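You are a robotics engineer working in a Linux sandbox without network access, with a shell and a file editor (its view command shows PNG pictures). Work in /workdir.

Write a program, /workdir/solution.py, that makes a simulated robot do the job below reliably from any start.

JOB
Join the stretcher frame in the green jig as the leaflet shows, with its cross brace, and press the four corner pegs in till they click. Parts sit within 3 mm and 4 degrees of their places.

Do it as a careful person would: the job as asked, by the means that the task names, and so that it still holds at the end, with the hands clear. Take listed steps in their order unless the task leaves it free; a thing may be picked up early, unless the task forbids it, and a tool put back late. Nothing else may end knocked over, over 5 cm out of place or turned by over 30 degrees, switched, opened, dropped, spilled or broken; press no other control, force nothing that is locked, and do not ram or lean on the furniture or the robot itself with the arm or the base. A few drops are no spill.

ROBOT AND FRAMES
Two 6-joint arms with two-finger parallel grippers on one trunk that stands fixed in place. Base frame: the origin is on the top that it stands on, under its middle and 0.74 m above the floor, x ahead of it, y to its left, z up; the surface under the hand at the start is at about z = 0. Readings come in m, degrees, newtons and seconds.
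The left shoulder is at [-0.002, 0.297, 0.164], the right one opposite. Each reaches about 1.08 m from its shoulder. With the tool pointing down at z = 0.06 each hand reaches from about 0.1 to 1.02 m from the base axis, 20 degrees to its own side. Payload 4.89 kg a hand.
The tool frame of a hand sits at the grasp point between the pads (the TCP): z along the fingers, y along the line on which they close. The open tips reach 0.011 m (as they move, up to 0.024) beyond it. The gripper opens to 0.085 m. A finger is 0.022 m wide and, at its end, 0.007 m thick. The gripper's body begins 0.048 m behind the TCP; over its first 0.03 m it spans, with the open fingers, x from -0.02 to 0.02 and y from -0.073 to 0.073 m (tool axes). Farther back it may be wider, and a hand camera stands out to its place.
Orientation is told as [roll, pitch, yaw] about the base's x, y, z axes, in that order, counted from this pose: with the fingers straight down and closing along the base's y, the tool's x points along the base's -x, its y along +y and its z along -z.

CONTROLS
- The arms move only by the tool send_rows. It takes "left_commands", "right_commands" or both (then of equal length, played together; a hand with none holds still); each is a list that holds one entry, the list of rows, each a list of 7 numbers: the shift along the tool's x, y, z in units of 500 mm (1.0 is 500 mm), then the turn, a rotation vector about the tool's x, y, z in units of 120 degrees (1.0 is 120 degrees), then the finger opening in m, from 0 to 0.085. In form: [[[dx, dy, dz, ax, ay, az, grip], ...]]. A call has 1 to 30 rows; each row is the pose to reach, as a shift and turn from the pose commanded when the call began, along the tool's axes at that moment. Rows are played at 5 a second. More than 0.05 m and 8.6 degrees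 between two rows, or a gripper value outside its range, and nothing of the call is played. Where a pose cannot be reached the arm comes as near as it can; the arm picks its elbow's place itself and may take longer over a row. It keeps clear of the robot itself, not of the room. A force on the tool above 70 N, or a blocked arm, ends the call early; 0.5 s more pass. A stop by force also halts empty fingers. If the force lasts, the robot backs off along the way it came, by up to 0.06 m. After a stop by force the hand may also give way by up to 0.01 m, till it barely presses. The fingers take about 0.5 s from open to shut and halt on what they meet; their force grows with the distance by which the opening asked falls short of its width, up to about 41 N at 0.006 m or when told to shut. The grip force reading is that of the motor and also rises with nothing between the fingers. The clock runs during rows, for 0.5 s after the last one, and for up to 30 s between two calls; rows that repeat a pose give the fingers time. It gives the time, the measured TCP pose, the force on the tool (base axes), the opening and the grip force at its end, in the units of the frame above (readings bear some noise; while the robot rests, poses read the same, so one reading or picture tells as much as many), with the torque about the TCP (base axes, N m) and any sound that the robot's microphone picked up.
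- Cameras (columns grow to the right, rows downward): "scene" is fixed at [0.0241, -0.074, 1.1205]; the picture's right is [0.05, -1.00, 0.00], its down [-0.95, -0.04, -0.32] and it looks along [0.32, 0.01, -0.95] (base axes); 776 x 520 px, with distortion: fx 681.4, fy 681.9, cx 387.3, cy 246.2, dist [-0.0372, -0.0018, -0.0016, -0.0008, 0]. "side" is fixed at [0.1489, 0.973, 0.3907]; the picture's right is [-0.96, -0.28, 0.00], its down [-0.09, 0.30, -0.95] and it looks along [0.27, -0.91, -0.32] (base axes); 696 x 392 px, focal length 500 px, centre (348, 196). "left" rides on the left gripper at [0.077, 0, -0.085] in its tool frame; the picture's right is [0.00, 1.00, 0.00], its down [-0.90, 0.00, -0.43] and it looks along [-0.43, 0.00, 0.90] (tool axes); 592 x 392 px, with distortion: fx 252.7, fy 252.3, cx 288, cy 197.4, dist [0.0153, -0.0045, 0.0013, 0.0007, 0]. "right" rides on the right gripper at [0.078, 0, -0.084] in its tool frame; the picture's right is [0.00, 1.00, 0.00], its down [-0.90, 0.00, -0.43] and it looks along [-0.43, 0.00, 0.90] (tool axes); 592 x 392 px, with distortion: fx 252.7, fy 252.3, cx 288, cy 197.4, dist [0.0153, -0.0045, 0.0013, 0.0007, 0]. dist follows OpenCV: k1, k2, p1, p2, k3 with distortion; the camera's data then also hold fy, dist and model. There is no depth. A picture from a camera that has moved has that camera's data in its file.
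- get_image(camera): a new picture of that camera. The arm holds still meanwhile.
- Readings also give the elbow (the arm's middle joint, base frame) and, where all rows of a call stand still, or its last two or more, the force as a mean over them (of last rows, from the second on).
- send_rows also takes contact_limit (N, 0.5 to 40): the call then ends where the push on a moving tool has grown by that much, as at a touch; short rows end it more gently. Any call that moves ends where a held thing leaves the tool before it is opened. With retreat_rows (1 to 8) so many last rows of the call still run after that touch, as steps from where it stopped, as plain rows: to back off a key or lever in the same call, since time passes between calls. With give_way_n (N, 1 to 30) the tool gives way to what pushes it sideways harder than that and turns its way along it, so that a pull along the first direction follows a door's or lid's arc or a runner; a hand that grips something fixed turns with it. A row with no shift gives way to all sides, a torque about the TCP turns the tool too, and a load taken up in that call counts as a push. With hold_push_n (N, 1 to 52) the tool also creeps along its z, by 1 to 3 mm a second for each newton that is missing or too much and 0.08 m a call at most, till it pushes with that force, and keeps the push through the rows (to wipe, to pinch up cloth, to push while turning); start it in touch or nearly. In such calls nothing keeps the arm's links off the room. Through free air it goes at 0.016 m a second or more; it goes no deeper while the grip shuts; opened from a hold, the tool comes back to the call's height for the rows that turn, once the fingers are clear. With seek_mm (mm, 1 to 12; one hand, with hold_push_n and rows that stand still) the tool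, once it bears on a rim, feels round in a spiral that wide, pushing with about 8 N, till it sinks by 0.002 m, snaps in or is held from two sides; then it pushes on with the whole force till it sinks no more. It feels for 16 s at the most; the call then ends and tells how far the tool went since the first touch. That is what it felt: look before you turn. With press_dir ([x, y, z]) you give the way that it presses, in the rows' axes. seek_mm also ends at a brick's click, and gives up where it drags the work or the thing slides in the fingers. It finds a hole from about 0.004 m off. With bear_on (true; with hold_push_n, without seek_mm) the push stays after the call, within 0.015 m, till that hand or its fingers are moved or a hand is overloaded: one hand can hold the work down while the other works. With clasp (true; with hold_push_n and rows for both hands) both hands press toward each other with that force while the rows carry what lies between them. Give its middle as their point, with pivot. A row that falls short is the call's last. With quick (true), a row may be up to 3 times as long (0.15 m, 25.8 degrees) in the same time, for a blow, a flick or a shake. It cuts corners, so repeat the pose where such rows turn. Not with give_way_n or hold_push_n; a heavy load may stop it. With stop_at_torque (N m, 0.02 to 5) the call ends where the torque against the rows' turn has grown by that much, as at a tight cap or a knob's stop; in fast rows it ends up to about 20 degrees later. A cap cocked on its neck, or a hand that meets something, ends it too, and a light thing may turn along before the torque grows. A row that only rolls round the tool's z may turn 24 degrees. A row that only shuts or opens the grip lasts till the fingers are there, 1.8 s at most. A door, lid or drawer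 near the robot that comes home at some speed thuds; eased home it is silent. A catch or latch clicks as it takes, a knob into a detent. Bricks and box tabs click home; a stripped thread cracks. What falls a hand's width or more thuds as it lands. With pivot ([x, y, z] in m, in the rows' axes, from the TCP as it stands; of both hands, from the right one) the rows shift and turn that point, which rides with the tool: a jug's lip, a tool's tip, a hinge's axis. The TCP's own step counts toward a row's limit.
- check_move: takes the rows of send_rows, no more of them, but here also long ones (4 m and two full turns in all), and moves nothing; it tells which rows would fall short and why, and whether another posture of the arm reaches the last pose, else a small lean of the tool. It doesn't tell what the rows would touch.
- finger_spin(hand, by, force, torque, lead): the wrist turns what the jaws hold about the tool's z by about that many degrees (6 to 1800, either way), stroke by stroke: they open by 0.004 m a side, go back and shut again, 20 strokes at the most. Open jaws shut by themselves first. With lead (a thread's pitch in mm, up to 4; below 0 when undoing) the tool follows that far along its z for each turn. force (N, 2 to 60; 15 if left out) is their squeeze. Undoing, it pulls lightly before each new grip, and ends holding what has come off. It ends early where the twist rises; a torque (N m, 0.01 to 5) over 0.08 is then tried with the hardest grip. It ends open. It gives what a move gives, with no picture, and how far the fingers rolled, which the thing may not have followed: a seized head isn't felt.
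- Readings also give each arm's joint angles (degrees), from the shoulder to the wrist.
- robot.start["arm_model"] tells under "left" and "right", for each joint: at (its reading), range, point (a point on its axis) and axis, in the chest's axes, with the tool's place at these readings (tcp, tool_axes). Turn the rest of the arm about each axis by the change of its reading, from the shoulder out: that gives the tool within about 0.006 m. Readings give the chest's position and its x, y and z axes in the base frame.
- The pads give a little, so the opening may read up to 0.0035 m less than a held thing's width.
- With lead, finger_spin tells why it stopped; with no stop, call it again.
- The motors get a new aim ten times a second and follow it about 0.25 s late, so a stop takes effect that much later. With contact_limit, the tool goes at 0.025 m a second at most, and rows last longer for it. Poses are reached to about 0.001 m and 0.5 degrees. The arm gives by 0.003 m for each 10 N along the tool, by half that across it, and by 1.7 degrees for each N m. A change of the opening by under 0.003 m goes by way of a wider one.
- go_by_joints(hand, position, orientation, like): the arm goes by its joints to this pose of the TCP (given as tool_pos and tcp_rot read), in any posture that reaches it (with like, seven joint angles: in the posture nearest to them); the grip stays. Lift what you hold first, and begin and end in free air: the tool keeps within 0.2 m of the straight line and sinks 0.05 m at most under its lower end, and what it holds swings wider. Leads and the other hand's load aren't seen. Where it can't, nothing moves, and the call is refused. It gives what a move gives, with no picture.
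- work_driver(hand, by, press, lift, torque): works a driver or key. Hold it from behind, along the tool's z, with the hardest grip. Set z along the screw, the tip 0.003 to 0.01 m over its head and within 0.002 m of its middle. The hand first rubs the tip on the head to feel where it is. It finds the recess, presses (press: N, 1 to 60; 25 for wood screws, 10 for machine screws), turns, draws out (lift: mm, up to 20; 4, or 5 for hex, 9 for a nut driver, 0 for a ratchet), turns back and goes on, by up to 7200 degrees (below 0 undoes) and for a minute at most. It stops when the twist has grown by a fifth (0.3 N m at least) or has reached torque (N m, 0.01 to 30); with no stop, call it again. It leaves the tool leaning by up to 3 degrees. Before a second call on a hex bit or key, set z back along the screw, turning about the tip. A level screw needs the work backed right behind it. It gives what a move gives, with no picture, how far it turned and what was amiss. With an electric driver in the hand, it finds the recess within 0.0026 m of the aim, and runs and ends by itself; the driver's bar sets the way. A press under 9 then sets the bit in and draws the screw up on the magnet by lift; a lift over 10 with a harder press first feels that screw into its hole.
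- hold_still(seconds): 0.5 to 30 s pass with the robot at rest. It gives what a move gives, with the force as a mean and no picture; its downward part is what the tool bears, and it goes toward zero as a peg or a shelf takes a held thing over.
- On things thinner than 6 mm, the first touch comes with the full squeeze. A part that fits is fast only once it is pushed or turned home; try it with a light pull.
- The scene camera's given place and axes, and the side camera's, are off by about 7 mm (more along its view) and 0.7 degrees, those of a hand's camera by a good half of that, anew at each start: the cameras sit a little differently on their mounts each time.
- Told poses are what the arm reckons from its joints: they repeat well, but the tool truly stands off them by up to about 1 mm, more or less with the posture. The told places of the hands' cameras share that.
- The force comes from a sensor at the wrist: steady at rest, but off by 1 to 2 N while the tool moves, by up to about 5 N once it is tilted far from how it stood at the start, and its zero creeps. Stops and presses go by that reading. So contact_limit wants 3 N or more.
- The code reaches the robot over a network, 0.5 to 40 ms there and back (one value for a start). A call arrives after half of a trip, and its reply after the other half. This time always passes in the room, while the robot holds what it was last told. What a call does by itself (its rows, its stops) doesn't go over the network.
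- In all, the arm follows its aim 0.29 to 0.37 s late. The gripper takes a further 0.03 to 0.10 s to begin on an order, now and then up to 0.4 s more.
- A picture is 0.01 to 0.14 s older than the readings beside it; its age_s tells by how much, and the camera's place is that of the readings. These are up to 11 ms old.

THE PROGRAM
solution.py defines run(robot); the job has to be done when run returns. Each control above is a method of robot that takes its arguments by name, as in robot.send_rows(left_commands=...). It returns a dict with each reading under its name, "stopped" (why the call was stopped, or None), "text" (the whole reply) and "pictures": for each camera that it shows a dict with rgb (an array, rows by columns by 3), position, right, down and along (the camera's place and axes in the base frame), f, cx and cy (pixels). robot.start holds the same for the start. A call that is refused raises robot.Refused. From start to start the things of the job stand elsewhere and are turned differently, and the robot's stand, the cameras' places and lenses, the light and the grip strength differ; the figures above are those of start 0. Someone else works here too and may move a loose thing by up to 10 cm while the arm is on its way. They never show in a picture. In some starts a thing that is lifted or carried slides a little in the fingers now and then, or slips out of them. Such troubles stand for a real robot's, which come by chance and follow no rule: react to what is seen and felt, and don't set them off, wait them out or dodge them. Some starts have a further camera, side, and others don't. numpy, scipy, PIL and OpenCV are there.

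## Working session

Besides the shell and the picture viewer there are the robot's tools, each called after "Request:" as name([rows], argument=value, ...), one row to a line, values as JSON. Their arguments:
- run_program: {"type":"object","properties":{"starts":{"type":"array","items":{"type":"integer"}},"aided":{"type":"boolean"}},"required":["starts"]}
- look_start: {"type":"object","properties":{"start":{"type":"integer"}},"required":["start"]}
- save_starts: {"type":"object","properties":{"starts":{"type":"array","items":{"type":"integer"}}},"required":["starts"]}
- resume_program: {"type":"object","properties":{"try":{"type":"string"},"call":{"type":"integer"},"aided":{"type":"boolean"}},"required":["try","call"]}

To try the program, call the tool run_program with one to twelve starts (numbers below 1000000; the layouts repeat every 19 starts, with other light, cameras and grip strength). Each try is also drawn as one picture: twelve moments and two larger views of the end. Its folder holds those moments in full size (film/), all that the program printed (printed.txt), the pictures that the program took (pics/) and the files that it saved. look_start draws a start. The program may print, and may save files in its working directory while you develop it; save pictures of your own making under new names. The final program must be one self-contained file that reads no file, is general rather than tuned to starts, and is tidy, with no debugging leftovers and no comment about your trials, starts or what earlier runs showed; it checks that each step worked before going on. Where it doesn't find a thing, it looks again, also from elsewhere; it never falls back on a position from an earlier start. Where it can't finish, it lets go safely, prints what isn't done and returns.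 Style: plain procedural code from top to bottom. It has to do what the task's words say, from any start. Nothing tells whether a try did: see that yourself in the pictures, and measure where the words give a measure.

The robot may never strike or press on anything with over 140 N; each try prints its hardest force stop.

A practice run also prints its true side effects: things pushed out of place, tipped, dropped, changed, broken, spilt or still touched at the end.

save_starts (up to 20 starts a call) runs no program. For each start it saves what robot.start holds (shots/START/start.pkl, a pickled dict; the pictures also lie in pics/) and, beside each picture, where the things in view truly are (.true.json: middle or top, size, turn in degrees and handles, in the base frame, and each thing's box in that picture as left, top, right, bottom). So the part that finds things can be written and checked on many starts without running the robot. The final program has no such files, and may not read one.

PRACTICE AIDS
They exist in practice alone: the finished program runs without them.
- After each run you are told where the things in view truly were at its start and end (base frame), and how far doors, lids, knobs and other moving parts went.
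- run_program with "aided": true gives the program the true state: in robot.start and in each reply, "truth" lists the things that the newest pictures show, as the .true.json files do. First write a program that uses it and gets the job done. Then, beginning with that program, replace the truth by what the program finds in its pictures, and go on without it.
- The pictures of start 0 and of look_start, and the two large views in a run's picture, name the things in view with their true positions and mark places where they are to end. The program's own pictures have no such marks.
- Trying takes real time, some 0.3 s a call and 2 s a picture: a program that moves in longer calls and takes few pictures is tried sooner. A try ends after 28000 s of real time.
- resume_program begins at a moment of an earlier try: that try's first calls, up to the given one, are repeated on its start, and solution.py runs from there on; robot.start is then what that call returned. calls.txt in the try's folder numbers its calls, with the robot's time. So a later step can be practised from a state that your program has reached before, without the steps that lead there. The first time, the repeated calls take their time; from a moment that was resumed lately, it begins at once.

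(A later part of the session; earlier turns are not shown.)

Request:
run_program(starts=[1,2,3,5,8,9,11,13,15,16,17,18])

```text
start 1: the program ran to its end; ended at 868 s after 509 calls; force stops 0; side effects: none; picture: runs/015_start1/film.png
truly, at the start (base frame, m): stretcher jig middle [0.309, 0.098, 0.028], turned -90.0 degrees; long stretcher bar middle [0.241, 0.311, 0.023], turned -175.0 degrees; short stretcher bar middle [0.371, -0.177, 0.023], turned -18.0 degrees; long stretcher bar middle [0.309, 0.368, 0.023], turned 0.0 degrees; short stretcher bar middle [0.315, -0.352, 0.009], turned -6.0 degrees; cross brace middle [0.29, 0.523, 0.019], turned -119.0 degrees; corner peg middle [0.203, -0.172, 0.028], turned 111.0 degrees; corner peg middle [0.246, -0.19, 0.028], turned 166.0 degrees; corner peg middle [0.143, -0.067, 0.014], turned -68.0 degrees; corner peg middle [0.186, -0.342, 0.014], turned -96.0 degrees; stretcher leaflet middle [0.582, 0.109, 0.133], turned -90.0 degrees; stretcher work board middle [0.309, 0.098, 0.016], turned -90.0 degrees
truly, at the end (base frame, m): stretcher jig middle [0.309, 0.098, 0.028], turned -90.0 degrees; long stretcher bar middle [0.224, 0.098, 0.043], turned -90.0 degrees; short stretcher bar middle [0.309, -0.013, 0.043], turned 0.0 degrees; long stretcher bar middle [0.394, 0.098, 0.043], turned 90.0 degrees; short stretcher bar middle [0.309, 0.209, 0.043], turned 0.0 degrees; cross brace middle [0.309, 0.098, 0.043], turned -180.0 degrees; corner peg middle [0.395, -0.013, 0.05], turned 123.0 degrees; corner peg middle [0.224, -0.013, 0.05], turned 166.0 degrees; corner peg middle [0.394, 0.209, 0.05], turned 89.0 degrees; corner peg middle [0.223, 0.209, 0.049], turned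 114.0 degrees; stretcher leaflet middle [0.582, 0.109, 0.133], turned -90.0 degrees; stretcher work board middle [0.309, 0.098, 0.016], turned -90.0 degrees
eg 0.99 49 mm [-0.1 -0.4 -0.5] deg [0.3 0.1 0.1]
   [780] check 78 peg 1.00 48 mm [-0.  -0.2 -0.5] deg [0.3 0.2 0. ]
   [780] check 78 peg 1.00 48 mm [ 0.5  0.1 -0.6] deg [ 0.7 -0.3 -0. ]
   [780] check 78 short bar 0.81 143 mm [ 0.2 -0.3 -0.3] deg [ 0.  -0.1 -0.2]
   [780] check 78 short bar 0.97 110 mm [-0.2 -0.1  0.7] deg [ 1.5 -0.4 -0.5]
   [780] check 78 cross brace 0.89 89 mm [-0.  -0.3  0.5] deg [ 0.1 -0.5 -0.2]
   [780] check 78 long bar 0.87 151 mm [ 0.7  0.3 -0. ] deg [ 0.7 -0.2  0.1]
   [780] check 78 long bar 0.93 118 mm [ 0.7 -0.1  0.4] deg [ 0.9 -1.1 -0.1]
== checkpoint 27 t 779.6 cpu 74 pics 80 joined 8 loose 1 {}
   [787] pick peg [ 0.1861 -0.342   0.016 ] [0. 0. 1.] fit 0.96 left cost 2.7 0.03
   [800] hover 0.85 35 mm [-0.5  0.1 -0. ] deg [ 0. -0.  0.]
== checkpoint 28 t 810.2 cpu 76 pics 83 joined 8 loose 0 {'left': 'peg'}
   [810] held 83 [0.98 0.76 0.75 0.78] 20 mm [-0.2 -0.2  0.2] deg [-0.1 -0.1  0.2]
   [810] place left [0.111  0.0855 0.018 ] cost 0.4 0.03 [[ 42. -18. 150. 133. 110.  87.]]
   [822] held 84 [0.95 0.7  0.7  0.77] 23 mm [-0.1  0.1  0.2] deg [-0.  -0.1  0. ]
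   [822] frame mm [-0.1  0.1 -0.1] deg [-0.  -0.1 -0. ] [[0.68, 43.0], [0.85, 46.0], [0.81, 31.0], [0.93, 31.0], [0.0, 0.0], [0.87, 46.0], [0.0, 0.0], [0.0, 0.0], [0.0, 0.0]]
   [822] correction mm [ 0.3  0.3 -0.3] deg [-0.   0.3  0.2]
   [831] lowered [ 0.3 -0.6  3.8] [0.0, -0.9, -1.3] [0.15, -0.03, 0.06] stopped in row 8 ( None
   [843] lowered [ 0.4 -0.1  8.1] [0.2, 0.0, 1.9] [-0.02, -0.06, 0.02] stopped in row 9 ( snap
== checkpoint 29 t 844.2 cpu 77 pics 85 joined 9 loose 0 {}
   [856] check 85 peg 0.93 48 mm [ 0.4  0.4 -1. ] deg [ 0.3 -0.5  0.2]
   [856] check 85 peg 0.98 47 mm [ 0.1 -0.4 -0.6] deg [ 0.4 -0.   0. ]
   [856] check 85 peg 1.00 50 mm [ 0.2  0.  -0.5] deg [ 0.9 -0.3  0.1]
   [856] check 85 peg 0.98 50 mm [0.2 0.2 0.4] deg [-0.2 -0.3 -0.1]
   [856] check 85 short bar 0.93 102 mm [ 0.1 -0.1 -0. ] deg [-0.4 -0.2 -0.1]
   [856] check 85 short bar 0.96 108 mm [-0.2  0.   0. ] deg [ 0.9 -0.2 -0.4]
   [856] check 85 cross brace 0.92 99 mm [ 0.  -0.5 -0. ] deg [-1.5 -0.  -0.1]
   [856] check 85 long bar 0.86 120 mm [ 0.8  0.3 -0.1] deg [ 0.6 -0.   0.1]
   [856] check 85 long bar 0.94 127 mm [ 0.5  0.  -0.4] deg [0.7 0.4 0.3]
== checkpoint 30 t 856.4 cpu 78 pics 87 joined 9 loose 0 {}
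The frame is joined, and its four pegs are pressed home.
real 1144 {'get_image': (87, 105), 'check_move': (91, 68), 'send_rows': (331, 858)} 21:08:37
cpu 77.813021698 pics 87

start 2: the program ran to its end; ended at 832 s after 496 calls; force stops 0; side effects: none; picture: runs/015_start2/film.png
truly, at the start (base frame, m): stretcher jig middle [0.359, 0.048, 0.028], turned -90.0 degrees; long stretcher bar middle [0.359, 0.25, 0.023], turned 0.0 degrees; short stretcher bar middle [0.359, -0.154, 0.023], turned 0.0 degrees; long stretcher bar middle [0.359, 0.318, 0.023], turned 0.0 degrees; short stretcher bar middle [0.503, -0.326, 0.023], turned -84.0 degrees; cross brace middle [0.283, 0.414, 0.023], turned 157.0 degrees; corner peg middle [0.177, -0.015, 0.014], turned -9.0 degrees; corner peg middle [0.208, -0.116, 0.028], turned 153.0 degrees; corner peg middle [0.221, -0.388, 0.014], turned 173.0 degrees; corner peg middle [0.344, -0.364, 0.014], turned -36.0 degrees; stretcher leaflet middle [0.632, 0.062, 0.133], turned -89.0 degrees; stretcher work board middle [0.359, 0.048, 0.016], turned -90.0 degrees
truly, at the end (base frame, m): stretcher jig middle [0.359, 0.048, 0.028], turned -90.0 degrees; long stretcher bar middle [0.444, 0.048, 0.043], turned -90.0 degrees; short stretcher bar middle [0.359, -0.063, 0.043], turned 0.0 degrees; long stretcher bar middle [0.273, 0.048, 0.043], turned -90.0 degrees; short stretcher bar middle [0.359, 0.16, 0.043], turned 180.0 degrees; cross brace middle [0.359, 0.048, 0.043], turned 0.0 degrees; corner peg middle [0.445, -0.063, 0.05], turned -37.0 degrees; corner peg middle [0.273, -0.063, 0.05], turned 159.0 degrees; corner peg middle [0.273, 0.159, 0.049], turned -87.0 degrees; corner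 peg middle [0.444, 0.159, 0.05], turned 149.0 degrees; stretcher leaflet middle [0.632, 0.062, 0.133], turned -89.0 degrees
m [ 0.1  0.1 -1.3] deg [ 0.1 -1.  -0. ]
   [737] check 80 peg 0.96 49 mm [-0.2 -0.2 -0.9] deg [ 0.6  1.1 -0.1]
   [737] check 80 peg 0.99 48 mm [-0.3 -0.5 -0.5] deg [-0.1  0.6 -0. ]
   [737] check 80 short bar 0.82 140 mm [ 0.2 -0.7 -0. ] deg [ 0.2  0.2 -0.4]
   [737] check 80 short bar 0.84 121 mm [-0.4  0.4  0.3] deg [2.3 0.1 0.1]
   [737] check 80 cross brace 0.92 84 mm [-0.4  0.3  0.1] deg [0.1 0.2 0.2]
   [737] check 80 long bar 0.87 126 mm [-0.2 -0.2 -0.3] deg [-1.4  0.1  0.1]
   [737] check 80 long bar 0.96 118 mm [ 0.1  0.  -0.6] deg [0.7 0.3 0.1]
== checkpoint 29 t 737.0 cpu 65 pics 82 joined 8 loose 1 {}
   [747] pick peg [ 0.2207 -0.3877  0.016 ] [0. 0. 1.] fit 0.97 left cost 2.2 0.03
   [761] hover 0.83 36 mm [ 0.3  1.  -0. ] deg [-0. -0. -0.]
== checkpoint 30 t 771.8 cpu 67 pics 85 joined 8 loose 0 {'left': 'peg'}
   [772] held 85 [0.93 0.64 0.72 0.6 ] 28 mm [0.  0.  0.4] deg [-0.  -0.2  0.1]
   [772] place left [0.111  0.0855 0.018 ] cost 0.1 0.03 [[ 27. -16. 150. 144.  90.  -3.]]
   [779] held 86 [0.96 0.63 0.63 0.49] 17 mm [0.1 0.4 0.4] deg [-0.1 -0.2  0. ]
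   [779] frame mm [0.7 0.4 0.9] deg [-0.1 -0.   0.1] [[0.75, 63.0], [0.76, 52.0], [0.82, 5.0], [0.71, 13.0], [0.54, 8.0], [0.92, 27.0], [0.0, 0.0], [0.0, 0.0], [0.0, 0.0]]
   [779] correction mm [ 1.1  0.3 -0.5] deg [ 0.   0.1 -0.3]
   [789] lowered [ 0.3 -0.4  3.9] [0.1, -0.5, -0.7] [0.04, 0.02, 0.0] stopped in row 8 ( None
   [800] lowered [ 0.5 -0.8  8. ] [1.0, 0.0, 2.5] [-0.03, 0.09, 0.01] stopped in row 9 ( snap
== checkpoint 31 t 801.7 cpu 68 pics 87 joined 9 loose 0 {}
   [819] check 87 peg 0.99 47 mm [ 0.4  0.2 -0.5] deg [ 0.  -0.5 -0.1]
   [819] check 87 peg 0.98 49 mm [-0.2  0.1  0.2] deg [-0.1 -0.9  0. ]
   [819] check 87 peg 0.99 47 mm [ 0.1 -0.  -0.8] deg [0.5 0.4 0. ]
   [819] check 87 peg 0.99 50 mm [-0.2 -0.4 -0.4] deg [ 0.3  0.6 -0. ]
   [819] check 87 short bar 0.82 119 mm [ 0.1 -0.7 -0.3] deg [ 0.3 -0.1 -0.1]
   [819] check 87 short bar 0.93 107 mm [-0.1  0.2 -0.1] deg [ 1.3 -0.  -0.1]
   [819] check 87 cross brace 0.93 99 mm [-0.4 -0.2  0.1] deg [-0.3  0.2 -0.4]
   [819] check 87 long bar 0.94 118 mm [-0.  -0.1 -0.1] deg [-0.8  0.5  0.2]
   [819] check 87 long bar 0.93 129 mm [ 0.3  0.3 -0.6] deg [0.1 0.2 0.2]
== checkpoint 32 t 819.0 cpu 69 pics 89 joined 9 loose 0 {}
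The frame is joined, and its four pegs are pressed home.
real 1163 {'get_image': (89, 107), 'check_move': (85, 72), 'send_rows': (321, 883), 'hold_still': (1, 4)} 21:09:01
cpu 69.03552598399999 pics 89

start 3: the program ran to its end; ended at 971 s after 594 calls; force stops 0; side effects: none; picture: runs/015_start3/film.png
truly, at the start (base frame, m): stretcher jig middle [0.359, 0.098, 0.028], turned -90.0 degrees; long stretcher bar middle [0.35, 0.524, 0.009], turned 176.0 degrees; short stretcher bar middle [0.392, -0.157, 0.023], turned 8.0 degrees; long stretcher bar middle [0.359, 0.368, 0.023], turned 0.0 degrees; short stretcher bar middle [0.194, -0.319, 0.009], turned -15.0 degrees; cross brace middle [0.283, 0.455, 0.023], turned -169.0 degrees; corner peg middle [0.545, -0.241, 0.014], turned 42.0 degrees; corner peg middle [0.459, -0.079, 0.028], turned -155.0 degrees; corner peg middle [0.342, -0.347, 0.008], turned -60.0 degrees; corner peg middle [0.436, -0.24, 0.028], turned -108.0 degrees
truly, at the end (base frame, m): stretcher jig middle [0.359, 0.098, 0.028], turned -90.0 degrees; long stretcher bar middle [0.444, 0.098, 0.043], turned 90.0 degrees; short stretcher bar middle [0.359, -0.013, 0.043], turned 0.0 degrees; long stretcher bar middle [0.273, 0.098, 0.043], turned 90.0 degrees; short stretcher bar middle [0.358, 0.209, 0.043], turned 0.0 degrees; cross brace middle [0.358, 0.098, 0.043], turned -180.0 degrees; corner peg middle [0.273, 0.209, 0.05], turned 91.0 degrees; corner peg middle [0.274, -0.013, 0.05], turned -121.0 degrees; corner peg middle [0.444, 0.209, 0.049], turned -94.0 degrees; corner peg middle [0.444, -0.012, 0.05], turned 89.0 degrees; stretcher leaflet middle [0.634, 0.133, 0.133], turned -90.0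 degrees; stretcher work board middle [0.359, 0.098, 0.016], turned -90.0 degrees
  0.3 -0.4] deg [ 1.7 -0.2  0.1]
== checkpoint 35 t 856.4 cpu 68 pics 92 joined 8 loose 1 {}
   [870] pick peg [ 0.3396 -0.3483  0.0074] [1. 0. 0.] fit 0.83 right cost 1.0 0.022
   [883] hover 0.93 31 mm [-0.   0.5 -0. ] deg [ 0.3 -0.   0. ]
== checkpoint 36 t 894.3 cpu 71 pics 95 joined 8 loose 0 {'right': 'peg'}
   [894] held 95 [0.99 0.71 0.77 0.71] 17 mm [-0.8 -0.1 -0. ] deg [0.2 0.1 0.2]
   [894] meet [0.2959 0.0679 0.1502] [[ 22.  13. 123. 112.  29.  30.]] [[ 59.  -5. 140. 159. 125.   4.]]
   [907] held 96 [0.96 0.68 0.63 0.68] 18 mm [-0.1 -0.   0.2] deg [ 0.   0.1 -0. ]
   [907] taker sees 0.90 34 mm [1.8 0.7 0.5] deg [-0.2 -0.9 -0. ]
   [911] taker sees 0.90 32 mm [ 0.1  0.1 -0.4] deg [ 0.4  0.8 -0. ]
   [915] forces [-1.7, 0.3, -2.5] [4.1, -1.6, -2.6]
== checkpoint 37 t 924.3 cpu 73 pics 99 joined 8 loose 0 {'left': 'peg'}
   [924] held 99 [0.99 0.73 0.71 0.09] 15 mm [-0.1  0.2 -0.1] deg [0.  0.2 0.3]
   [924] place left [ 0.111  -0.0855  0.018 ] cost 0.0 0.03 [[ 11.   4. 129. 133.  90.  -4.]]
   [929] held 100 [0.81 0.54 0.54 0.44] 14 mm [-0.   0.   0.1] deg [ 0.  -0.2 -0. ]
   [929] frame mm [ 0.6 -0.5  0.4] deg [-0.  -0.   0.1] [[0.86, 45.0], [0.0, 0.0], [0.97, 49.0], [0.87, 38.0], [0.75, 4.0], [0.96, 27.0], [0.0, 0.0], [0.0, 0.0], [0.0, 0.0]]
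   [929] correction mm [ 0.2  1.4 -0.5] deg [-0.2  0.3  0. ]
   [938] lowered [ 0.5 -0.5  2.7] [1.0, -0.8, -1.4] [0.06, -0.03, 0.03] stopped in row 8 ( None
   [949] lowered [ 1.2 -0.1  8.3] [0.0, -0.6, 1.9] [0.06, -0.11, 0.03] stopped in row 9 ( snap
== checkpoint 38 t 950.9 cpu 74 pics 101 joined 9 loose 0 {}
   [962] check 101 peg 1.00 48 mm [ 0.3  0.2 -0.1] deg [ 0.3 -0.3 -0.1]
   [962] check 101 peg 1.00 48 mm [ 0.1  0.5 -0.6] deg [ 0.1 -0.6 -0. ]
   [962] check 101 peg 1.00 48 mm [-0.2 -0.1 -0.4] deg [0.1 0.6 0.1]
   [962] check 101 peg 1.00 49 mm [-0.6 -0.1 -0.6] deg [0.5 0.8 0. ]
   [962] check 101 short bar 0.96 122 mm [ 0.7 -0.2  0.3] deg [0.2 0.1 0.4]
   [962] check 101 short bar 0.89 121 mm [-0.5  0.   0.1] deg [ 1.2 -0.1  0.2]
   [962] check 101 cross brace 0.93 84 mm [ 0.3 -0.2  0.1] deg [0.  0.1 0.4]
   [962] check 101 long bar 0.91 126 mm [-0.1  0.1 -0.2] deg [-1. -0. -0.]
   [962] check 101 long bar 0.95 118 mm [ 0.2  0.  -0.3] deg [-0.  -0.2  0.1]
== checkpoint 39 t 962.3 cpu 75 pics 103 joined 9 loose 0 {}
The frame is joined, and its four pegs are pressed home.
real 1267 {'get_image': (103, 113), 'check_move': (104, 75), 'send_rows': (387, 978)} 21:08:14
cpu 74.59956497900001 pics 103

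start 5: the program crashed; ended at 860 s after 525 calls; force stops 0; side effects: none; picture: runs/015_start5/film.png
truly, at the start (base frame, m): stretcher jig middle [0.293, 0.002, 0.028], turned 179.0 degrees; long stretcher bar middle [0.359, 0.25, 0.023], turned 0.0 degrees; short stretcher bar middle [0.359, -0.154, 0.023], turned 0.0 degrees; long stretcher bar middle [0.256, 0.322, 0.023], turned -176.0 degrees; short stretcher bar middle [0.491, -0.382, 0.009], turned -176.0 degrees; cross brace middle [0.401, 0.457, 0.021], turned -52.0 degrees; corner peg middle [0.229, -0.403, 0.014], turned 83.0 degrees; corner peg middle [0.198, -0.148, 0.014], turned 76.0 degrees; corner peg middle [0.139, -0.309, 0.008], turned 27.0 degrees; corner peg middle [0.512, -0.31, 0.028], turned -42.0 degrees; stretcher leaflet middle [0.631, 0.029, 0.133], turned -90.0 degrees; stretcher work board middle [0.359, 0.048, 0.016], turned -90.0 degrees
truly, at the end (base frame, m): stretcher jig middle [0.293, 0.002, 0.028], turned 179.0 degrees; long stretcher bar middle [0.294, 0.088, 0.043], turned -1.0 degrees; short stretcher bar middle [0.405, 0.0, 0.043], turned 90.0 degrees; long stretcher bar middle [0.291, -0.083, 0.043], turned -1.0 degrees; short stretcher bar middle [0.182, 0.004, 0.043], turned 89.0 degrees; cross brace middle [0.293, 0.002, 0.043], turned 89.0 degrees; corner peg middle [0.405, 0.086, 0.049], turned -173.0 degrees; corner peg middle [0.183, 0.09, 0.05], turned 91.0 degrees; corner peg middle [0.139, -0.309, 0.008], turned 27.0 degrees; corner peg middle [0.491, -0.231, 0.021], turned 9.0 degrees; stretcher work board middle [0.359, 0.048, 0.016], turned -90.0 degrees; stretcher leaflet middle [0.631, 0.029, 0.133], turned -90.0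 degrees
d 7 loose 2 {}
   [743] not confirmed peg [ 0.4913 -0.2293  0.0214] None 75
== checkpoint 28 t 743.3 cpu 64 pics 77 joined 7 loose 1 {}
   [757] found peg [ 0.4915 -0.2295  0.0214] [1. 0. 0.] 0.78
   [757] searched for peg [ 0.4913 -0.2293  0.0214] found
== checkpoint 29 t 757.1 cpu 65 pics 79 joined 7 loose 2 {}
   [767] not confirmed peg [ 0.4915 -0.2295  0.0214] None 79
== checkpoint 30 t 766.6 cpu 66 pics 81 joined 7 loose 1 {}
   [774] found peg [ 0.4916 -0.2289  0.0214] [ 1. -0.  0.] 0.76
   [774] searched for peg [ 0.4915 -0.2295  0.0214] found
== checkpoint 31 t 774.4 cpu 67 pics 83 joined 7 loose 2 {}
   [790] not confirmed peg [ 0.4916 -0.2289  0.0214] None 83
== checkpoint 32 t 790.2 cpu 68 pics 85 joined 7 loose 1 {}
   [804] found peg [ 0.4913 -0.2291  0.0206] [0.94 0.   0.33] 0.90
   [804] searched for peg [ 0.4916 -0.2289  0.0214] found
== checkpoint 33 t 803.5 cpu 69 pics 87 joined 7 loose 2 {}
   [812] not confirmed peg [ 0.4913 -0.2291  0.0206] None 87
== checkpoint 34 t 812.5 cpu 70 pics 89 joined 7 loose 1 {}
   [821] doubtful peg [ 0.4914 -0.229   0.0214] [ 1. -0.  0.] 0.69
   [821] searched for peg [ 0.4913 -0.2291  0.0206] found
== checkpoint 35 t 820.8 cpu 71 pics 91 joined 7 loose 2 {}
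   [837] not confirmed peg [ 0.4914 -0.229   0.0214] None 91
== checkpoint 36 t 836.7 cpu 72 pics 93 joined 7 loose 1 {}
   [850] doubtful peg [ 0.4909 -0.2277  0.0244] [-0.02 -0.46 -0.89] 0.68
   [850] searched for peg [ 0.4914 -0.229   0.0214] found
== checkpoint 37 t 850.1 cpu 73 pics 95 joined 7 loose 2 {}
   [860] not confirmed peg [ 0.4909 -0.2277  0.0244] None 95
real 1180 {'get_image': (97, 129), 'check_move': (113, 84), 'send_rows': (313, 869), 'hold_still': (2, 3)} 21:09:04
cpu 73.65840899300001 pics 97
Traceback (most recent call last):
  File "solution.py", line 1955, in run
    try: _run(_Timed(robot))
         ~~~~^^^^^^^^^^^^^^^
  File "solution.py", line 1851, in run
    checkpoint(world)  # dbg(
    ~~~~~~~~~~^^^^^^^
  File "solution.py", line 1914, in checkpoint
    if len(_CK)>_MAXSTALL and len(_CK[-_MAXSTALL]['state']['joined'])>=len(world.joined): raise RuntimeError('stalled')
                                                                                          ^^^^^^^^^^^^^^^^^^^^^^^^^^^^^
RuntimeError: stalled

start 8: the program ran to its end; ended at 793 s after 471 calls; force stops 0; side effects: none; picture: runs/015_start8/film.png
truly, at the start (base frame, m): stretcher jig middle [0.276, 0.039, 0.028], turned 0.0 degrees; long stretcher bar middle [0.32, 0.244, 0.023], turned -172.0 degrees; short stretcher bar middle [0.359, -0.154, 0.023], turned 0.0 degrees; long stretcher bar middle [0.384, 0.33, 0.023], turned 3.0 degrees; short stretcher bar middle [0.282, -0.215, 0.023], turned -7.0 degrees; cross brace middle [0.308, 0.418, 0.023], turned -177.0 degrees; corner peg middle [0.448, -0.373, 0.014], turned 96.0 degrees; corner peg middle [0.455, -0.339, 0.028], turned 32.0 degrees; corner peg middle [0.232, -0.289, 0.028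], turned 162.0 degrees; corner peg middle [0.531, -0.257, 0.014], turned 135.0 degrees; stretcher work board middle [0.359, 0.048, 0.016], turned -90.0 degrees; stretcher leaflet middle [0.627, 0.05, 0.133], turned -90.0 degrees
truly, at the end (base frame, m): stretcher jig middle [0.276, 0.039, 0.028], turned 0.0 degrees; long stretcher bar middle [0.276, 0.125, 0.043], turned -180.0 degrees; short stretcher bar middle [0.387, 0.04, 0.043], turned 90.0 degrees; long stretcher bar middle [0.276, -0.047, 0.043], turned 0.0 degrees; short stretcher bar middle [0.165, 0.038, 0.043], turned -90.0 degrees; cross brace middle [0.276, 0.04, 0.043], turned -90.0 degrees; corner peg middle [0.165, -0.047, 0.05], turned -165.0 degrees; corner peg middle [0.387, 0.125, 0.049], turned 154.0 degrees; corner peg middle [0.165, 0.124, 0.05], turned -172.0 degrees; corner peg middle [0.387, -0.046, 0.05], turned 161.0 degrees; stretcher leaflet middle [0.627, 0.05, 0.133], turned -90.0 degrees
 peg 0.96 50 mm [-0.8 -0.6 -0.8] deg [-0.4  1.3  0.2]
   [710] check 71 peg 0.96 50 mm [-0.   0.4 -0.8] deg [-0.5 -1.3 -0.2]
   [710] check 71 peg 0.98 48 mm [-0.1  0.2 -0.4] deg [-0.1  0.7  0. ]
   [710] check 71 short bar 0.81 123 mm [-0.1  0.4  1. ] deg [ 0.9 -0.1 -0.2]
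   [710] check 71 short bar 0.81 137 mm [1.3 0.2 0.6] deg [-1.3  0.1 -0. ]
   [710] check 71 cross brace 0.91 84 mm [ 1.1 -0.3  0.5] deg [-0.1 -0.1 -0.1]
   [710] check 71 long bar 0.95 124 mm [-0.4 -0.2 -0.4] deg [-2.1  0.   0.3]
   [710] check 71 long bar 0.89 121 mm [0.3 0.5 0.3] deg [ 0.8 -0.2  0. ]
== checkpoint 26 t 710.5 cpu 57 pics 73 joined 8 loose 1 {}
   [724] pick peg [ 0.4545 -0.339   0.03  ] [ 0. -0.  1.] fit 0.69 right cost 0.1 0.03
   [732] hover 0.82 34 mm [-0.2  0.4 -0. ] deg [ 0. -0.  0.]
== checkpoint 27 t 742.3 cpu 60 pics 76 joined 8 loose 0 {'right': 'peg'}
   [742] held 76 [0.93 0.55 0.47 0.63] 22 mm [-0.3  0.5  0.3] deg [-0.2 -0.4  0.1]
   [742] place right [0.111  0.0855 0.018 ] cost 0.4 0.03 [[ 47.  28.  97. 124.  90.   2.]]
   [753] held 77 [0.78 0.53 0.63 0.55] 22 mm [-0.1  0.   0.3] deg [-0.  -0.1 -0. ]
   [753] frame mm [-0.6 -0.1  0.4] deg [ 0.1 -0.1  0. ] [[0.9, 40.0], [0.84, 45.0], [0.0, 0.0], [0.85, 18.0], [0.96, 44.0], [0.0, 0.0], [0.0, 0.0], [0.0, 0.0], [0.0, 0.0]]
   [753] correction mm [-0.7  1.4 -0.7] deg [ 0.1 -0.2  0.2]
   [763] lowered [ 0.6 -0.1  3. ] [0.8, 0.0, -0.8] [0.06, 0.08, -0.03] stopped in row 9 ( None
   [775] lowered [ 0.9 -0.1  7.7] [0.3, -0.6, 1.6] [-0.03, 0.1, -0.01] stopped in row 10  snap
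== checkpoint 28 t 776.3 cpu 61 pics 78 joined 9 loose 0 {}
   [789] check 78 peg 0.98 48 mm [ 0.3  0.8 -0.9] deg [ 0.1 -0.7 -0. ]
   [789] check 78 peg 0.95 50 mm [-0.7 -0.5 -1. ] deg [-0.5  1.1  0.2]
   [789] check 78 peg 0.97 50 mm [-0.   0.4 -0.9] deg [-0.4 -1.4 -0.1]
   [789] check 78 peg 0.97 48 mm [-0.1  0.3 -0.5] deg [-0.3  0.7  0. ]
   [789] check 78 short bar 0.81 121 mm [0.  0.5 0.8] deg [ 1.  -0.2 -0.2]
   [789] check 78 short bar 0.79 121 mm [1.3 0.3 0.7] deg [-1.2  0.2 -0. ]
   [789] check 78 cross brace 0.90 84 mm [ 0.9 -0.2  0.4] deg [-0.1 -0.  -0.1]
   [789] check 78 long bar 0.95 124 mm [-0.4 -0.2 -0.3] deg [-1.7 -0.1  0.2]
   [789] check 78 long bar 0.87 126 mm [0.5 0.5 0.2] deg [ 0.5 -0.3  0.1]
== checkpoint 29 t 788.7 cpu 62 pics 80 joined 9 loose 0 {}
The frame is joined, and its four pegs are pressed home.
real 1040 {'get_image': (80, 97), 'check_move': (81, 61), 'send_rows': (310, 789)} 21:08:12
cpu 61.620027047 pics 80

start 9: the program ran to its end; ended at 889 s after 525 calls; force stops 0; side effects: none; picture: runs/015_start9/film.png
truly, at the start (base frame, m): stretcher jig middle [0.359, 0.098, 0.028], turned -90.0 degrees; long stretcher bar middle [0.359, 0.3, 0.023], turned 0.0 degrees; short stretcher bar middle [0.359, -0.104, 0.023], turned 0.0 degrees; long stretcher bar middle [0.408, 0.421, 0.023], turned 13.0 degrees; short stretcher bar middle [0.38, -0.206, 0.023], turned 2.0 degrees; cross brace middle [0.301, 0.514, 0.009], turned -180.0 degrees; corner peg middle [0.291, -0.336, 0.014], turned -178.0 degrees; corner peg middle [0.235, -0.336, 0.014], turned 143.0 degrees; corner peg middle [0.21, -0.2, 0.028], turned -127.0 degrees; corner peg middle [0.302, -0.358, 0.014], turned 86.0 degrees; stretcher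 leaflet middle [0.627, 0.098, 0.133], turned -90.0 degrees; stretcher work board middle [0.359, 0.098, 0.016], turned -90.0 degrees
truly, at the end (base frame, m): stretcher jig middle [0.359, 0.098, 0.028], turned -90.0 degrees; long stretcher bar middle [0.273, 0.098, 0.043], turned -90.0 degrees; short stretcher bar middle [0.359, -0.013, 0.043], turned 0.0 degrees; long stretcher bar middle [0.445, 0.098, 0.043], turned -90.0 degrees; short stretcher bar middle [0.359, 0.209, 0.043], turned -180.0 degrees; cross brace middle [0.359, 0.098, 0.043], turned 0.0 degrees; corner peg middle [0.273, -0.013, 0.05], turned -109.0 degrees; corner peg middle [0.445, 0.209, 0.05], turned -163.0 degrees; corner peg middle [0.273, 0.209, 0.05], turned -97.0 degrees; corner peg middle [0.445, -0.013, 0.05], turned 123.0 degrees; stretcher leaflet middle [0.627, 0.098, 0.133], turned -90.0 degrees; stretcher work board middle [0.359, 0.098, 0.016], turned -90.0 degrees
eg 1.00 48 mm [ 0.1  0.  -0.2] deg [ 0.1 -0.5 -0.1]
   [802] check 81 peg 1.00 50 mm [-0.1  0.2 -0.5] deg [ 0.4  0.9 -0.1]
   [802] check 81 peg 1.00 50 mm [ 0.3  0.4 -0.7] deg [ 0.4 -0.6  0.1]
   [802] check 81 short bar 0.91 122 mm [ 0.5 -0.4 -0.1] deg [-0.   0.3  0.2]
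   [802] check 81 short bar 0.91 137 mm [-0.1  0.1 -0.3] deg [ 0.6  0.1 -0.1]
   [802] check 81 cross brace 0.95 84 mm [-0.1  0.1 -0.3] deg [0.2 0.4 0.4]
   [802] check 81 long bar 0.91 126 mm [-0.1 -0.2 -0.4] deg [-0.7  0.1  0.2]
   [802] check 81 long bar 0.95 119 mm [-0.1  0.2 -0.6] deg [ 0.2 -0.   0.1]
== checkpoint 30 t 802.1 cpu 63 pics 83 joined 8 loose 1 {}
   [812] pick peg [ 0.3021 -0.3579  0.016 ] [-0. -0.  1.] fit 0.91 left cost 1.1 0.03
   [828] hover 0.91 36 mm [ 0.5  0.4 -0. ] deg [-0. -0. -0.]
== checkpoint 31 t 839.3 cpu 65 pics 86 joined 8 loose 0 {'left': 'peg'}
   [839] held 86 [1.01 0.75 0.64 0.79] 21 mm [-0.4 -0.5  0.3] deg [ 0.3 -0.4  0. ]
   [839] place left [-0.111  -0.0855  0.018 ] cost 0.0 0.03 [[ 35.  21. 106. 127.  90.   5.]]
   [845] held 87 [0.83 0.53 0.61 0.5 ] 19 mm [-0.  -0.1  0.2] deg [ 0.  0. -0.]
   [845] frame mm [ 0.1 -0.1 -0.1] deg [ 0.   0.1 -0. ] [[0.89, 36.0], [0.0, 0.0], [0.8, 48.0], [0.86, 21.0], [0.99, 28.0], [0.0, 0.0], [0.0, 0.0], [0.0, 0.0], [0.0, 0.0]]
   [845] correction mm [-0.3  0.2 -0.6] deg [-0.   0.2  0.2]
   [856] lowered [0.2 0.2 3.5] [-1.1, 0.4, -0.4] [-0.09, -0.2, -0.01] stopped in row 9 ( None
   [867] lowered [-0.1  0.5  8.9] [-0.8, 1.2, 1.6] [-0.09, -0.14, 0.0] stopped in row 9 ( snap
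== checkpoint 32 t 868.8 cpu 66 pics 88 joined 9 loose 0 {}
   [880] check 88 peg 1.00 48 mm [-0.2 -0.4 -0.2] deg [0.3 0.6 0.1]
   [880] check 88 peg 1.00 48 mm [ 0.1  0.  -0.5] deg [ 0.1 -0.5 -0.1]
   [880] check 88 peg 1.00 50 mm [-0.1  0.2 -0.5] deg [ 0.4  0.9 -0.1]
   [880] check 88 peg 1.00 50 mm [ 0.4  0.4 -0.6] deg [ 0.5 -0.8  0.1]
   [880] check 88 short bar 0.93 122 mm [ 0.7 -0.4 -0. ] deg [0.  0.2 0.2]
   [880] check 88 short bar 0.92 121 mm [-0.3  0.  -0.1] deg [ 1. -0. -0.]
   [880] check 88 cross brace 0.94 84 mm [-0.3 -0.  -0. ] deg [0.1 0.2 0.5]
   [880] check 88 long bar 0.88 126 mm [-0.3 -0.   0. ] deg [-0.1  0.2  0. ]
   [880] check 88 long bar 0.94 119 mm [-0.   0.1 -0.3] deg [-0.   0.1  0.1]
== checkpoint 33 t 880.3 cpu 67 pics 90 joined 9 loose 0 {}
The frame is joined, and its four pegs are pressed home.
real 1222 {'get_image': (90, 111), 'check_move': (90, 68), 'send_rows': (345, 959)} 21:09:05
cpu 67.37018447999999 pics 90

start 11: the program ran to its end; ended at 988 s after 586 calls; force stops 0; side effects: none; picture: runs/015_start11/film.png
truly, at the start (base frame, m): stretcher jig middle [0.359, 0.098, 0.028], turned -90.0 degrees; long stretcher bar middle [0.359, 0.3, 0.023], turned 0.0 degrees; short stretcher bar middle [0.359, -0.104, 0.023], turned 0.0 degrees; long stretcher bar middle [0.359, 0.368, 0.023], turned 0.0 degrees; short stretcher bar middle [0.214, -0.321, 0.02], turned -106.0 degrees; cross brace middle [0.348, 0.491, 0.023], turned 55.0 degrees; corner peg middle [0.473, -0.32, 0.014], turned 118.0 degrees; corner peg middle [0.337, -0.326, 0.014], turned -124.0 degrees; corner peg middle [0.183, -0.138, 0.014], turned 173.0 degrees; corner peg middle [0.428, -0.202, 0.028], turned 155.0 degrees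; stretcher leaflet middle [0.628, 0.104, 0.133], turned -90.0 degrees; stretcher work board middle [0.359, 0.098, 0.016], turned -90.0 degrees
truly, at the end (base frame, m): stretcher jig middle [0.359, 0.098, 0.028], turned -90.0 degrees; long stretcher bar middle [0.273, 0.098, 0.043], turned -90.0 degrees; short stretcher bar middle [0.359, -0.013, 0.043], turned 0.0 degrees; long stretcher bar middle [0.444, 0.098, 0.043], turned 90.0 degrees; short stretcher bar middle [0.359, 0.209, 0.043], turned 0.0 degrees; cross brace middle [0.359, 0.098, 0.043], turned 180.0 degrees; corner peg middle [0.445, 0.209, 0.049], turned 179.0 degrees; corner peg middle [0.444, -0.013, 0.05], turned -92.0 degrees; corner peg middle [0.273, 0.209, 0.05], turned -138.0 degrees; corner peg middle [0.273, -0.013, 0.05], turned -169.0 degrees; stretcher leaflet middle [0.628, 0.104, 0.133], turned -90.0 degrees; stretcher work board middle [0.359, 0.098, 0.016], turned -90.0 degrees
] deg [ 0.1  0.9 -0.1]
   [891] check 90 peg 0.92 49 mm [ 0.1  0.1 -1.1] deg [ 0.7  1.3 -0.2]
   [891] check 90 peg 0.94 49 mm [ 0.7  0.3 -1.5] deg [ 0.6 -1.4  0.2]
   [891] check 90 short bar 0.85 136 mm [-0.1 -0.   0.4] deg [-1.  -0.1 -0.2]
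   [891] check 90 short bar 0.70 118 mm [-0.6 -0.4  0.8] deg [ 2.1 -0.  -0.1]
   [891] check 90 cross brace 0.92 84 mm [-1.   0.2  0.5] deg [ 0.1  0.2 -0.2]
   [891] check 90 long bar 0.85 126 mm [ 0.9 -0.4  0.3] deg [-0.3 -0.4 -0.2]
   [891] check 90 long bar 0.91 120 mm [ 0.7  0.2 -0.5] deg [1.8 0.2 0.1]
== checkpoint 32 t 891.2 cpu 79 pics 92 joined 8 loose 1 {}
   [902] pick peg [ 0.4726 -0.32    0.016 ] [-0. -0.  1.] fit 0.75 right cost 0.7 0.03
   [910] hover 0.88 36 mm [-0.4  0.5 -0. ] deg [ 0. -0. -0.]
== checkpoint 33 t 920.7 cpu 81 pics 95 joined 8 loose 0 {'right': 'peg'}
   [921] held 95 [1.02 0.68 0.61 0.76] 21 mm [0.  0.1 0.2] deg [ 0.3 -0.2 -0.4]
   [921] place right [ 0.111  -0.0855  0.018 ] cost 0.7 0.03 [[ 48.  36.  86. 132.  91.   3.]]
   [938] held 96 [0.88 0.42 0.51 0.54] 23 mm [-0.1  0.1  0.2] deg [-0.  -0.2  0. ]
   [938] frame mm [-0.7  1.2  0.2] deg [-0.1 -0.  -0. ] [[0.88, 40.0], [0.0, 0.0], [0.8, 40.0], [0.89, 13.0], [0.0, 0.0], [0.95, 48.0], [0.0, 0.0], [0.0, 0.0], [0.0, 0.0]]
   [938] correction mm [ 0.9 -0.1  0. ] deg [ 0.2 -0.1  0.1]
   [948] lowered [ 0.  -0.4  3.4] [0.5, -0.5, 0.6] [0.06, 0.08, 0.07] stopped in row 8 ( None
   [967] lowered [ 0.2 -0.5  8. ] [2.1, 0.4, 2.1] [-0.05, 0.12, 0.03] stopped in row 9 ( snap
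== checkpoint 34 t 968.2 cpu 82 pics 97 joined 9 loose 0 {}
   [980] check 97 peg 0.98 48 mm [ 0.1 -0.3 -1.1] deg [ 0.3 -0.8  0. ]
   [980] check 97 peg 0.98 48 mm [-0.  -0.3 -0.7] deg [ 0.1  0.6 -0. ]
   [980] check 97 peg 0.91 49 mm [ 0.1 -0.  -1. ] deg [ 0.6  1.3 -0.2]
   [980] check 97 peg 0.99 43 mm [ 0.8  0.4 -1.8] deg [ 0.5 -1.3  0.2]
   [980] check 97 short bar 0.82 120 mm [-0.2 -0.1  0.4] deg [-1.   0.  -0.2]
   [980] check 97 short bar 0.73 122 mm [-0.6 -0.3  0.8] deg [ 2.2  0.1 -0.1]
   [980] check 97 cross brace 0.93 84 mm [-1.   0.1 -0. ] deg [-0.  -0.2 -0.3]
   [980] check 97 long bar 0.84 124 mm [ 0.8 -0.2  0.4] deg [-0.6 -0.5 -0.1]
   [980] check 97 long bar 0.91 121 mm [ 0.7  0.1 -0.4] deg [1.3 0.1 0. ]
== checkpoint 35 t 979.8 cpu 83 pics 99 joined 9 loose 0 {}
The frame is joined, and its four pegs are pressed home.
real 1296 {'get_image': (99, 112), 'check_move': (103, 79), 'send_rows': (382, 978), 'hold_still': (2, 3)} 21:08:14
cpu 82.807197339 pics 99

start 13: the program crashed; ended at 432 s after 253 calls; force stops 0; side effects: none; picture: runs/015_start13/film.png
truly, at the start (base frame, m): stretcher jig middle [0.309, 0.098, 0.028], turned -90.0 degrees; long stretcher bar middle [0.309, 0.3, 0.023], turned 0.0 degrees; short stretcher bar middle [0.478, -0.3, 0.02], turned 123.0 degrees; long stretcher bar middle [0.309, 0.368, 0.023], turned 0.0 degrees; short stretcher bar middle [0.309, -0.172, 0.023], turned 0.0 degrees; cross brace middle [0.297, 0.517, 0.018], turned 19.0 degrees; corner peg middle [0.278, -0.356, 0.014], turned 9.0 degrees; corner peg middle [0.093, -0.194, 0.008], turned -84.0 degrees; corner peg middle [0.122, -0.275, 0.014], turned -128.0 degrees; corner peg middle [0.141, -0.145, 0.014], turned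 -87.0 degrees; stretcher leaflet middle [0.577, 0.098, 0.133], turned -90.0 degrees; stretcher work board middle [0.309, 0.098, 0.016], turned -90.0 degrees
truly, at the end (base frame, m): stretcher jig middle [0.309, 0.098, 0.028], turned -90.0 degrees; long stretcher bar middle [0.224, 0.098, 0.043], turned 90.0 degrees; short stretcher bar middle [0.478, -0.3, 0.02], turned 123.0 degrees; long stretcher bar middle [0.395, 0.098, 0.043], turned 90.0 degrees; short stretcher bar middle [0.309, -0.172, 0.023], turned 0.0 degrees; cross brace middle [0.381, 0.387, 0.023], turned -67.0 degrees; corner peg middle [0.093, -0.194, 0.008], turned -84.0 degrees; corner peg middle [0.122, -0.275, 0.014], turned -128.0 degrees; corner peg middle [0.141, -0.145, 0.014], turned -87.0 degrees; stretcher work board middle [0.309, 0.098, 0.016], turned -90.0 degrees; stretcher leaflet middle [0.577, 0.098, 0.133], turned -90.0 degrees
 13 t 363.4 cpu 37 pics 42 joined 2 loose 6 {'left': 'cross brace'}
   [363] held 42 [0.19 0.44 0.44 0.45] 18 mm [31. -0.  7.] deg [-0.1 30.   0.5]
Setback: the cross brace cannot be made out between the fingers.
   [363] 
== checkpoint 14 t 363.4 cpu 37 pics 43 joined 2 loose 6 {'left': 'cross brace'}
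The cross brace has left the fingers.
   [373] check 43 long bar 0.98 190 mm [-0.3 -0.  -0.1] deg [-0.4  0.   0.1]
   [373] check 43 long bar 0.96 216 mm [ 0.5 -0.1 -0.1] deg [ 0.2  0.  -0.1]
== checkpoint 15 t 373.3 cpu 38 pics 45 joined 2 loose 6 {}
   [383] found cross brace [0.3932 0.3814 0.023 ] [-0. -0.  1.] 0.88
   [383] searched for cross brace [0.3847 0.3837 0.0888] found
== checkpoint 16 t 382.6 cpu 39 pics 47 joined 2 loose 7 {}
   [394] pick cross brace [0.3934 0.3815 0.023 ] [-0.  0.  1.] fit 0.96 left cost 0.3 0.036
   [401] hover 1.00 42 mm [-0.1  0.3  0. ] deg [-0.  -0.  -0.1]
== checkpoint 17 t 411.5 cpu 43 pics 50 joined 2 loose 6 {'left': 'cross brace'}
   [412] held 50 [0.25 0.41 0.4  0.42] 16 mm [30.4 -0.2  5.8] deg [-0.1 16.3 -0.1]
Setback: the cross brace cannot be made out between the fingers.
   [412] 
== checkpoint 18 t 411.5 cpu 43 pics 51 joined 2 loose 6 {'left': 'cross brace'}
The cross brace has left the fingers.
   [424] check 51 long bar 0.94 213 mm [-0.3 -0.1 -0.2] deg [-0.7  0.   0.1]
   [424] check 51 long bar 0.97 213 mm [ 0.5 -0.1 -0.1] deg [ 0.   0.  -0.1]
== checkpoint 19 t 424.2 cpu 44 pics 53 joined 2 loose 6 {}
   [432] found cross brace [0.3814 0.3878 0.023 ] [0. 0. 1.] 0.98
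   [432] searched for cross brace [0.3936 0.3813 0.0886] found
real 598 {'get_image': (55, 72), 'check_move': (52, 43), 'send_rows': (143, 411), 'hold_still': (3, 5)} 21:09:06
cpu 44.770330830999995 pics 55
Traceback (most recent call last):
  File "solution.py", line 1955, in run
    try: _run(_Timed(robot))
         ~~~~^^^^^^^^^^^^^^^
  File "solution.py", line 1851, in run
    checkpoint(world)  # dbg(
    ~~~~~~~~~~^^^^^^^
  File "solution.py", line 1914, in checkpoint
    if len(_CK)>_MAXSTALL and len(_CK[-_MAXSTALL]['state']['joined'])>=len(world.joined): raise RuntimeError('stalled')
                                                                                          ^^^^^^^^^^^^^^^^^^^^^^^^^^^^^
RuntimeError: stalled

start 15: the program ran to its end; ended at 980 s after 605 calls; force stops 0; side effects: none; picture: runs/015_start15/film.png
truly, at the start (base frame, m): stretcher jig middle [0.324, 0.11, 0.028], turned 88.0 degrees; long stretcher bar middle [0.309, 0.3, 0.023], turned 0.0 degrees; short stretcher bar middle [0.309, -0.104, 0.023], turned 0.0 degrees; long stretcher bar middle [0.386, 0.353, 0.023], turned -3.0 degrees; short stretcher bar middle [0.303, -0.205, 0.023], turned -8.0 degrees; cross brace middle [0.249, 0.551, 0.009], turned -168.0 degrees; corner peg middle [0.136, -0.196, 0.014], turned 89.0 degrees; corner peg middle [0.232, -0.35, 0.014], turned -71.0 degrees; corner peg middle [0.351, -0.311, 0.014], turned -149.0 degrees; corner peg middle [0.166, -0.023, 0.028], turned 71.0 degrees; stretcher leaflet middle [0.577, 0.098, 0.133], turned -90.0 degrees; stretcher work board middle [0.309, 0.098, 0.016], turned -90.0 degrees
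truly, at the end (base frame, m): stretcher jig middle [0.324, 0.11, 0.028], turned 88.0 degrees; long stretcher bar middle [0.238, 0.113, 0.043], turned 88.0 degrees; short stretcher bar middle [0.32, -0.001, 0.043], turned -2.0 degrees; long stretcher bar middle [0.409, 0.108, 0.043], turned -92.0 degrees; short stretcher bar middle [0.327, 0.222, 0.043], turned -1.0 degrees; cross brace middle [0.323, 0.111, 0.043], turned -1.0 degrees; corner peg middle [0.235, 0.002, 0.05], turned 120.0 degrees; corner peg middle [0.412, 0.219, 0.049], turned 125.0 degrees; corner peg middle [0.241, 0.224, 0.05], turned -32.0 degrees; corner peg middle [0.406, -0.003, 0.05], turned 71.0 degrees; stretcher leaflet middle [0.577, 0.098, 0.133], turned -90.0 degrees; stretcher work board middle [0.309, 0.098, 0.016], turned -90.0 degrees
0.1]
== checkpoint 34 t 859.8 cpu 68 pics 95 joined 8 loose 1 {}
   [873] pick peg [ 0.372  -0.3291  0.0074] [ 1. -0. -0.] fit 0.80 right cost 0.9 0.022
   [891] hover 0.87 32 mm [-0.   0.6 -0.4] deg [-0.1 -0.   0. ]
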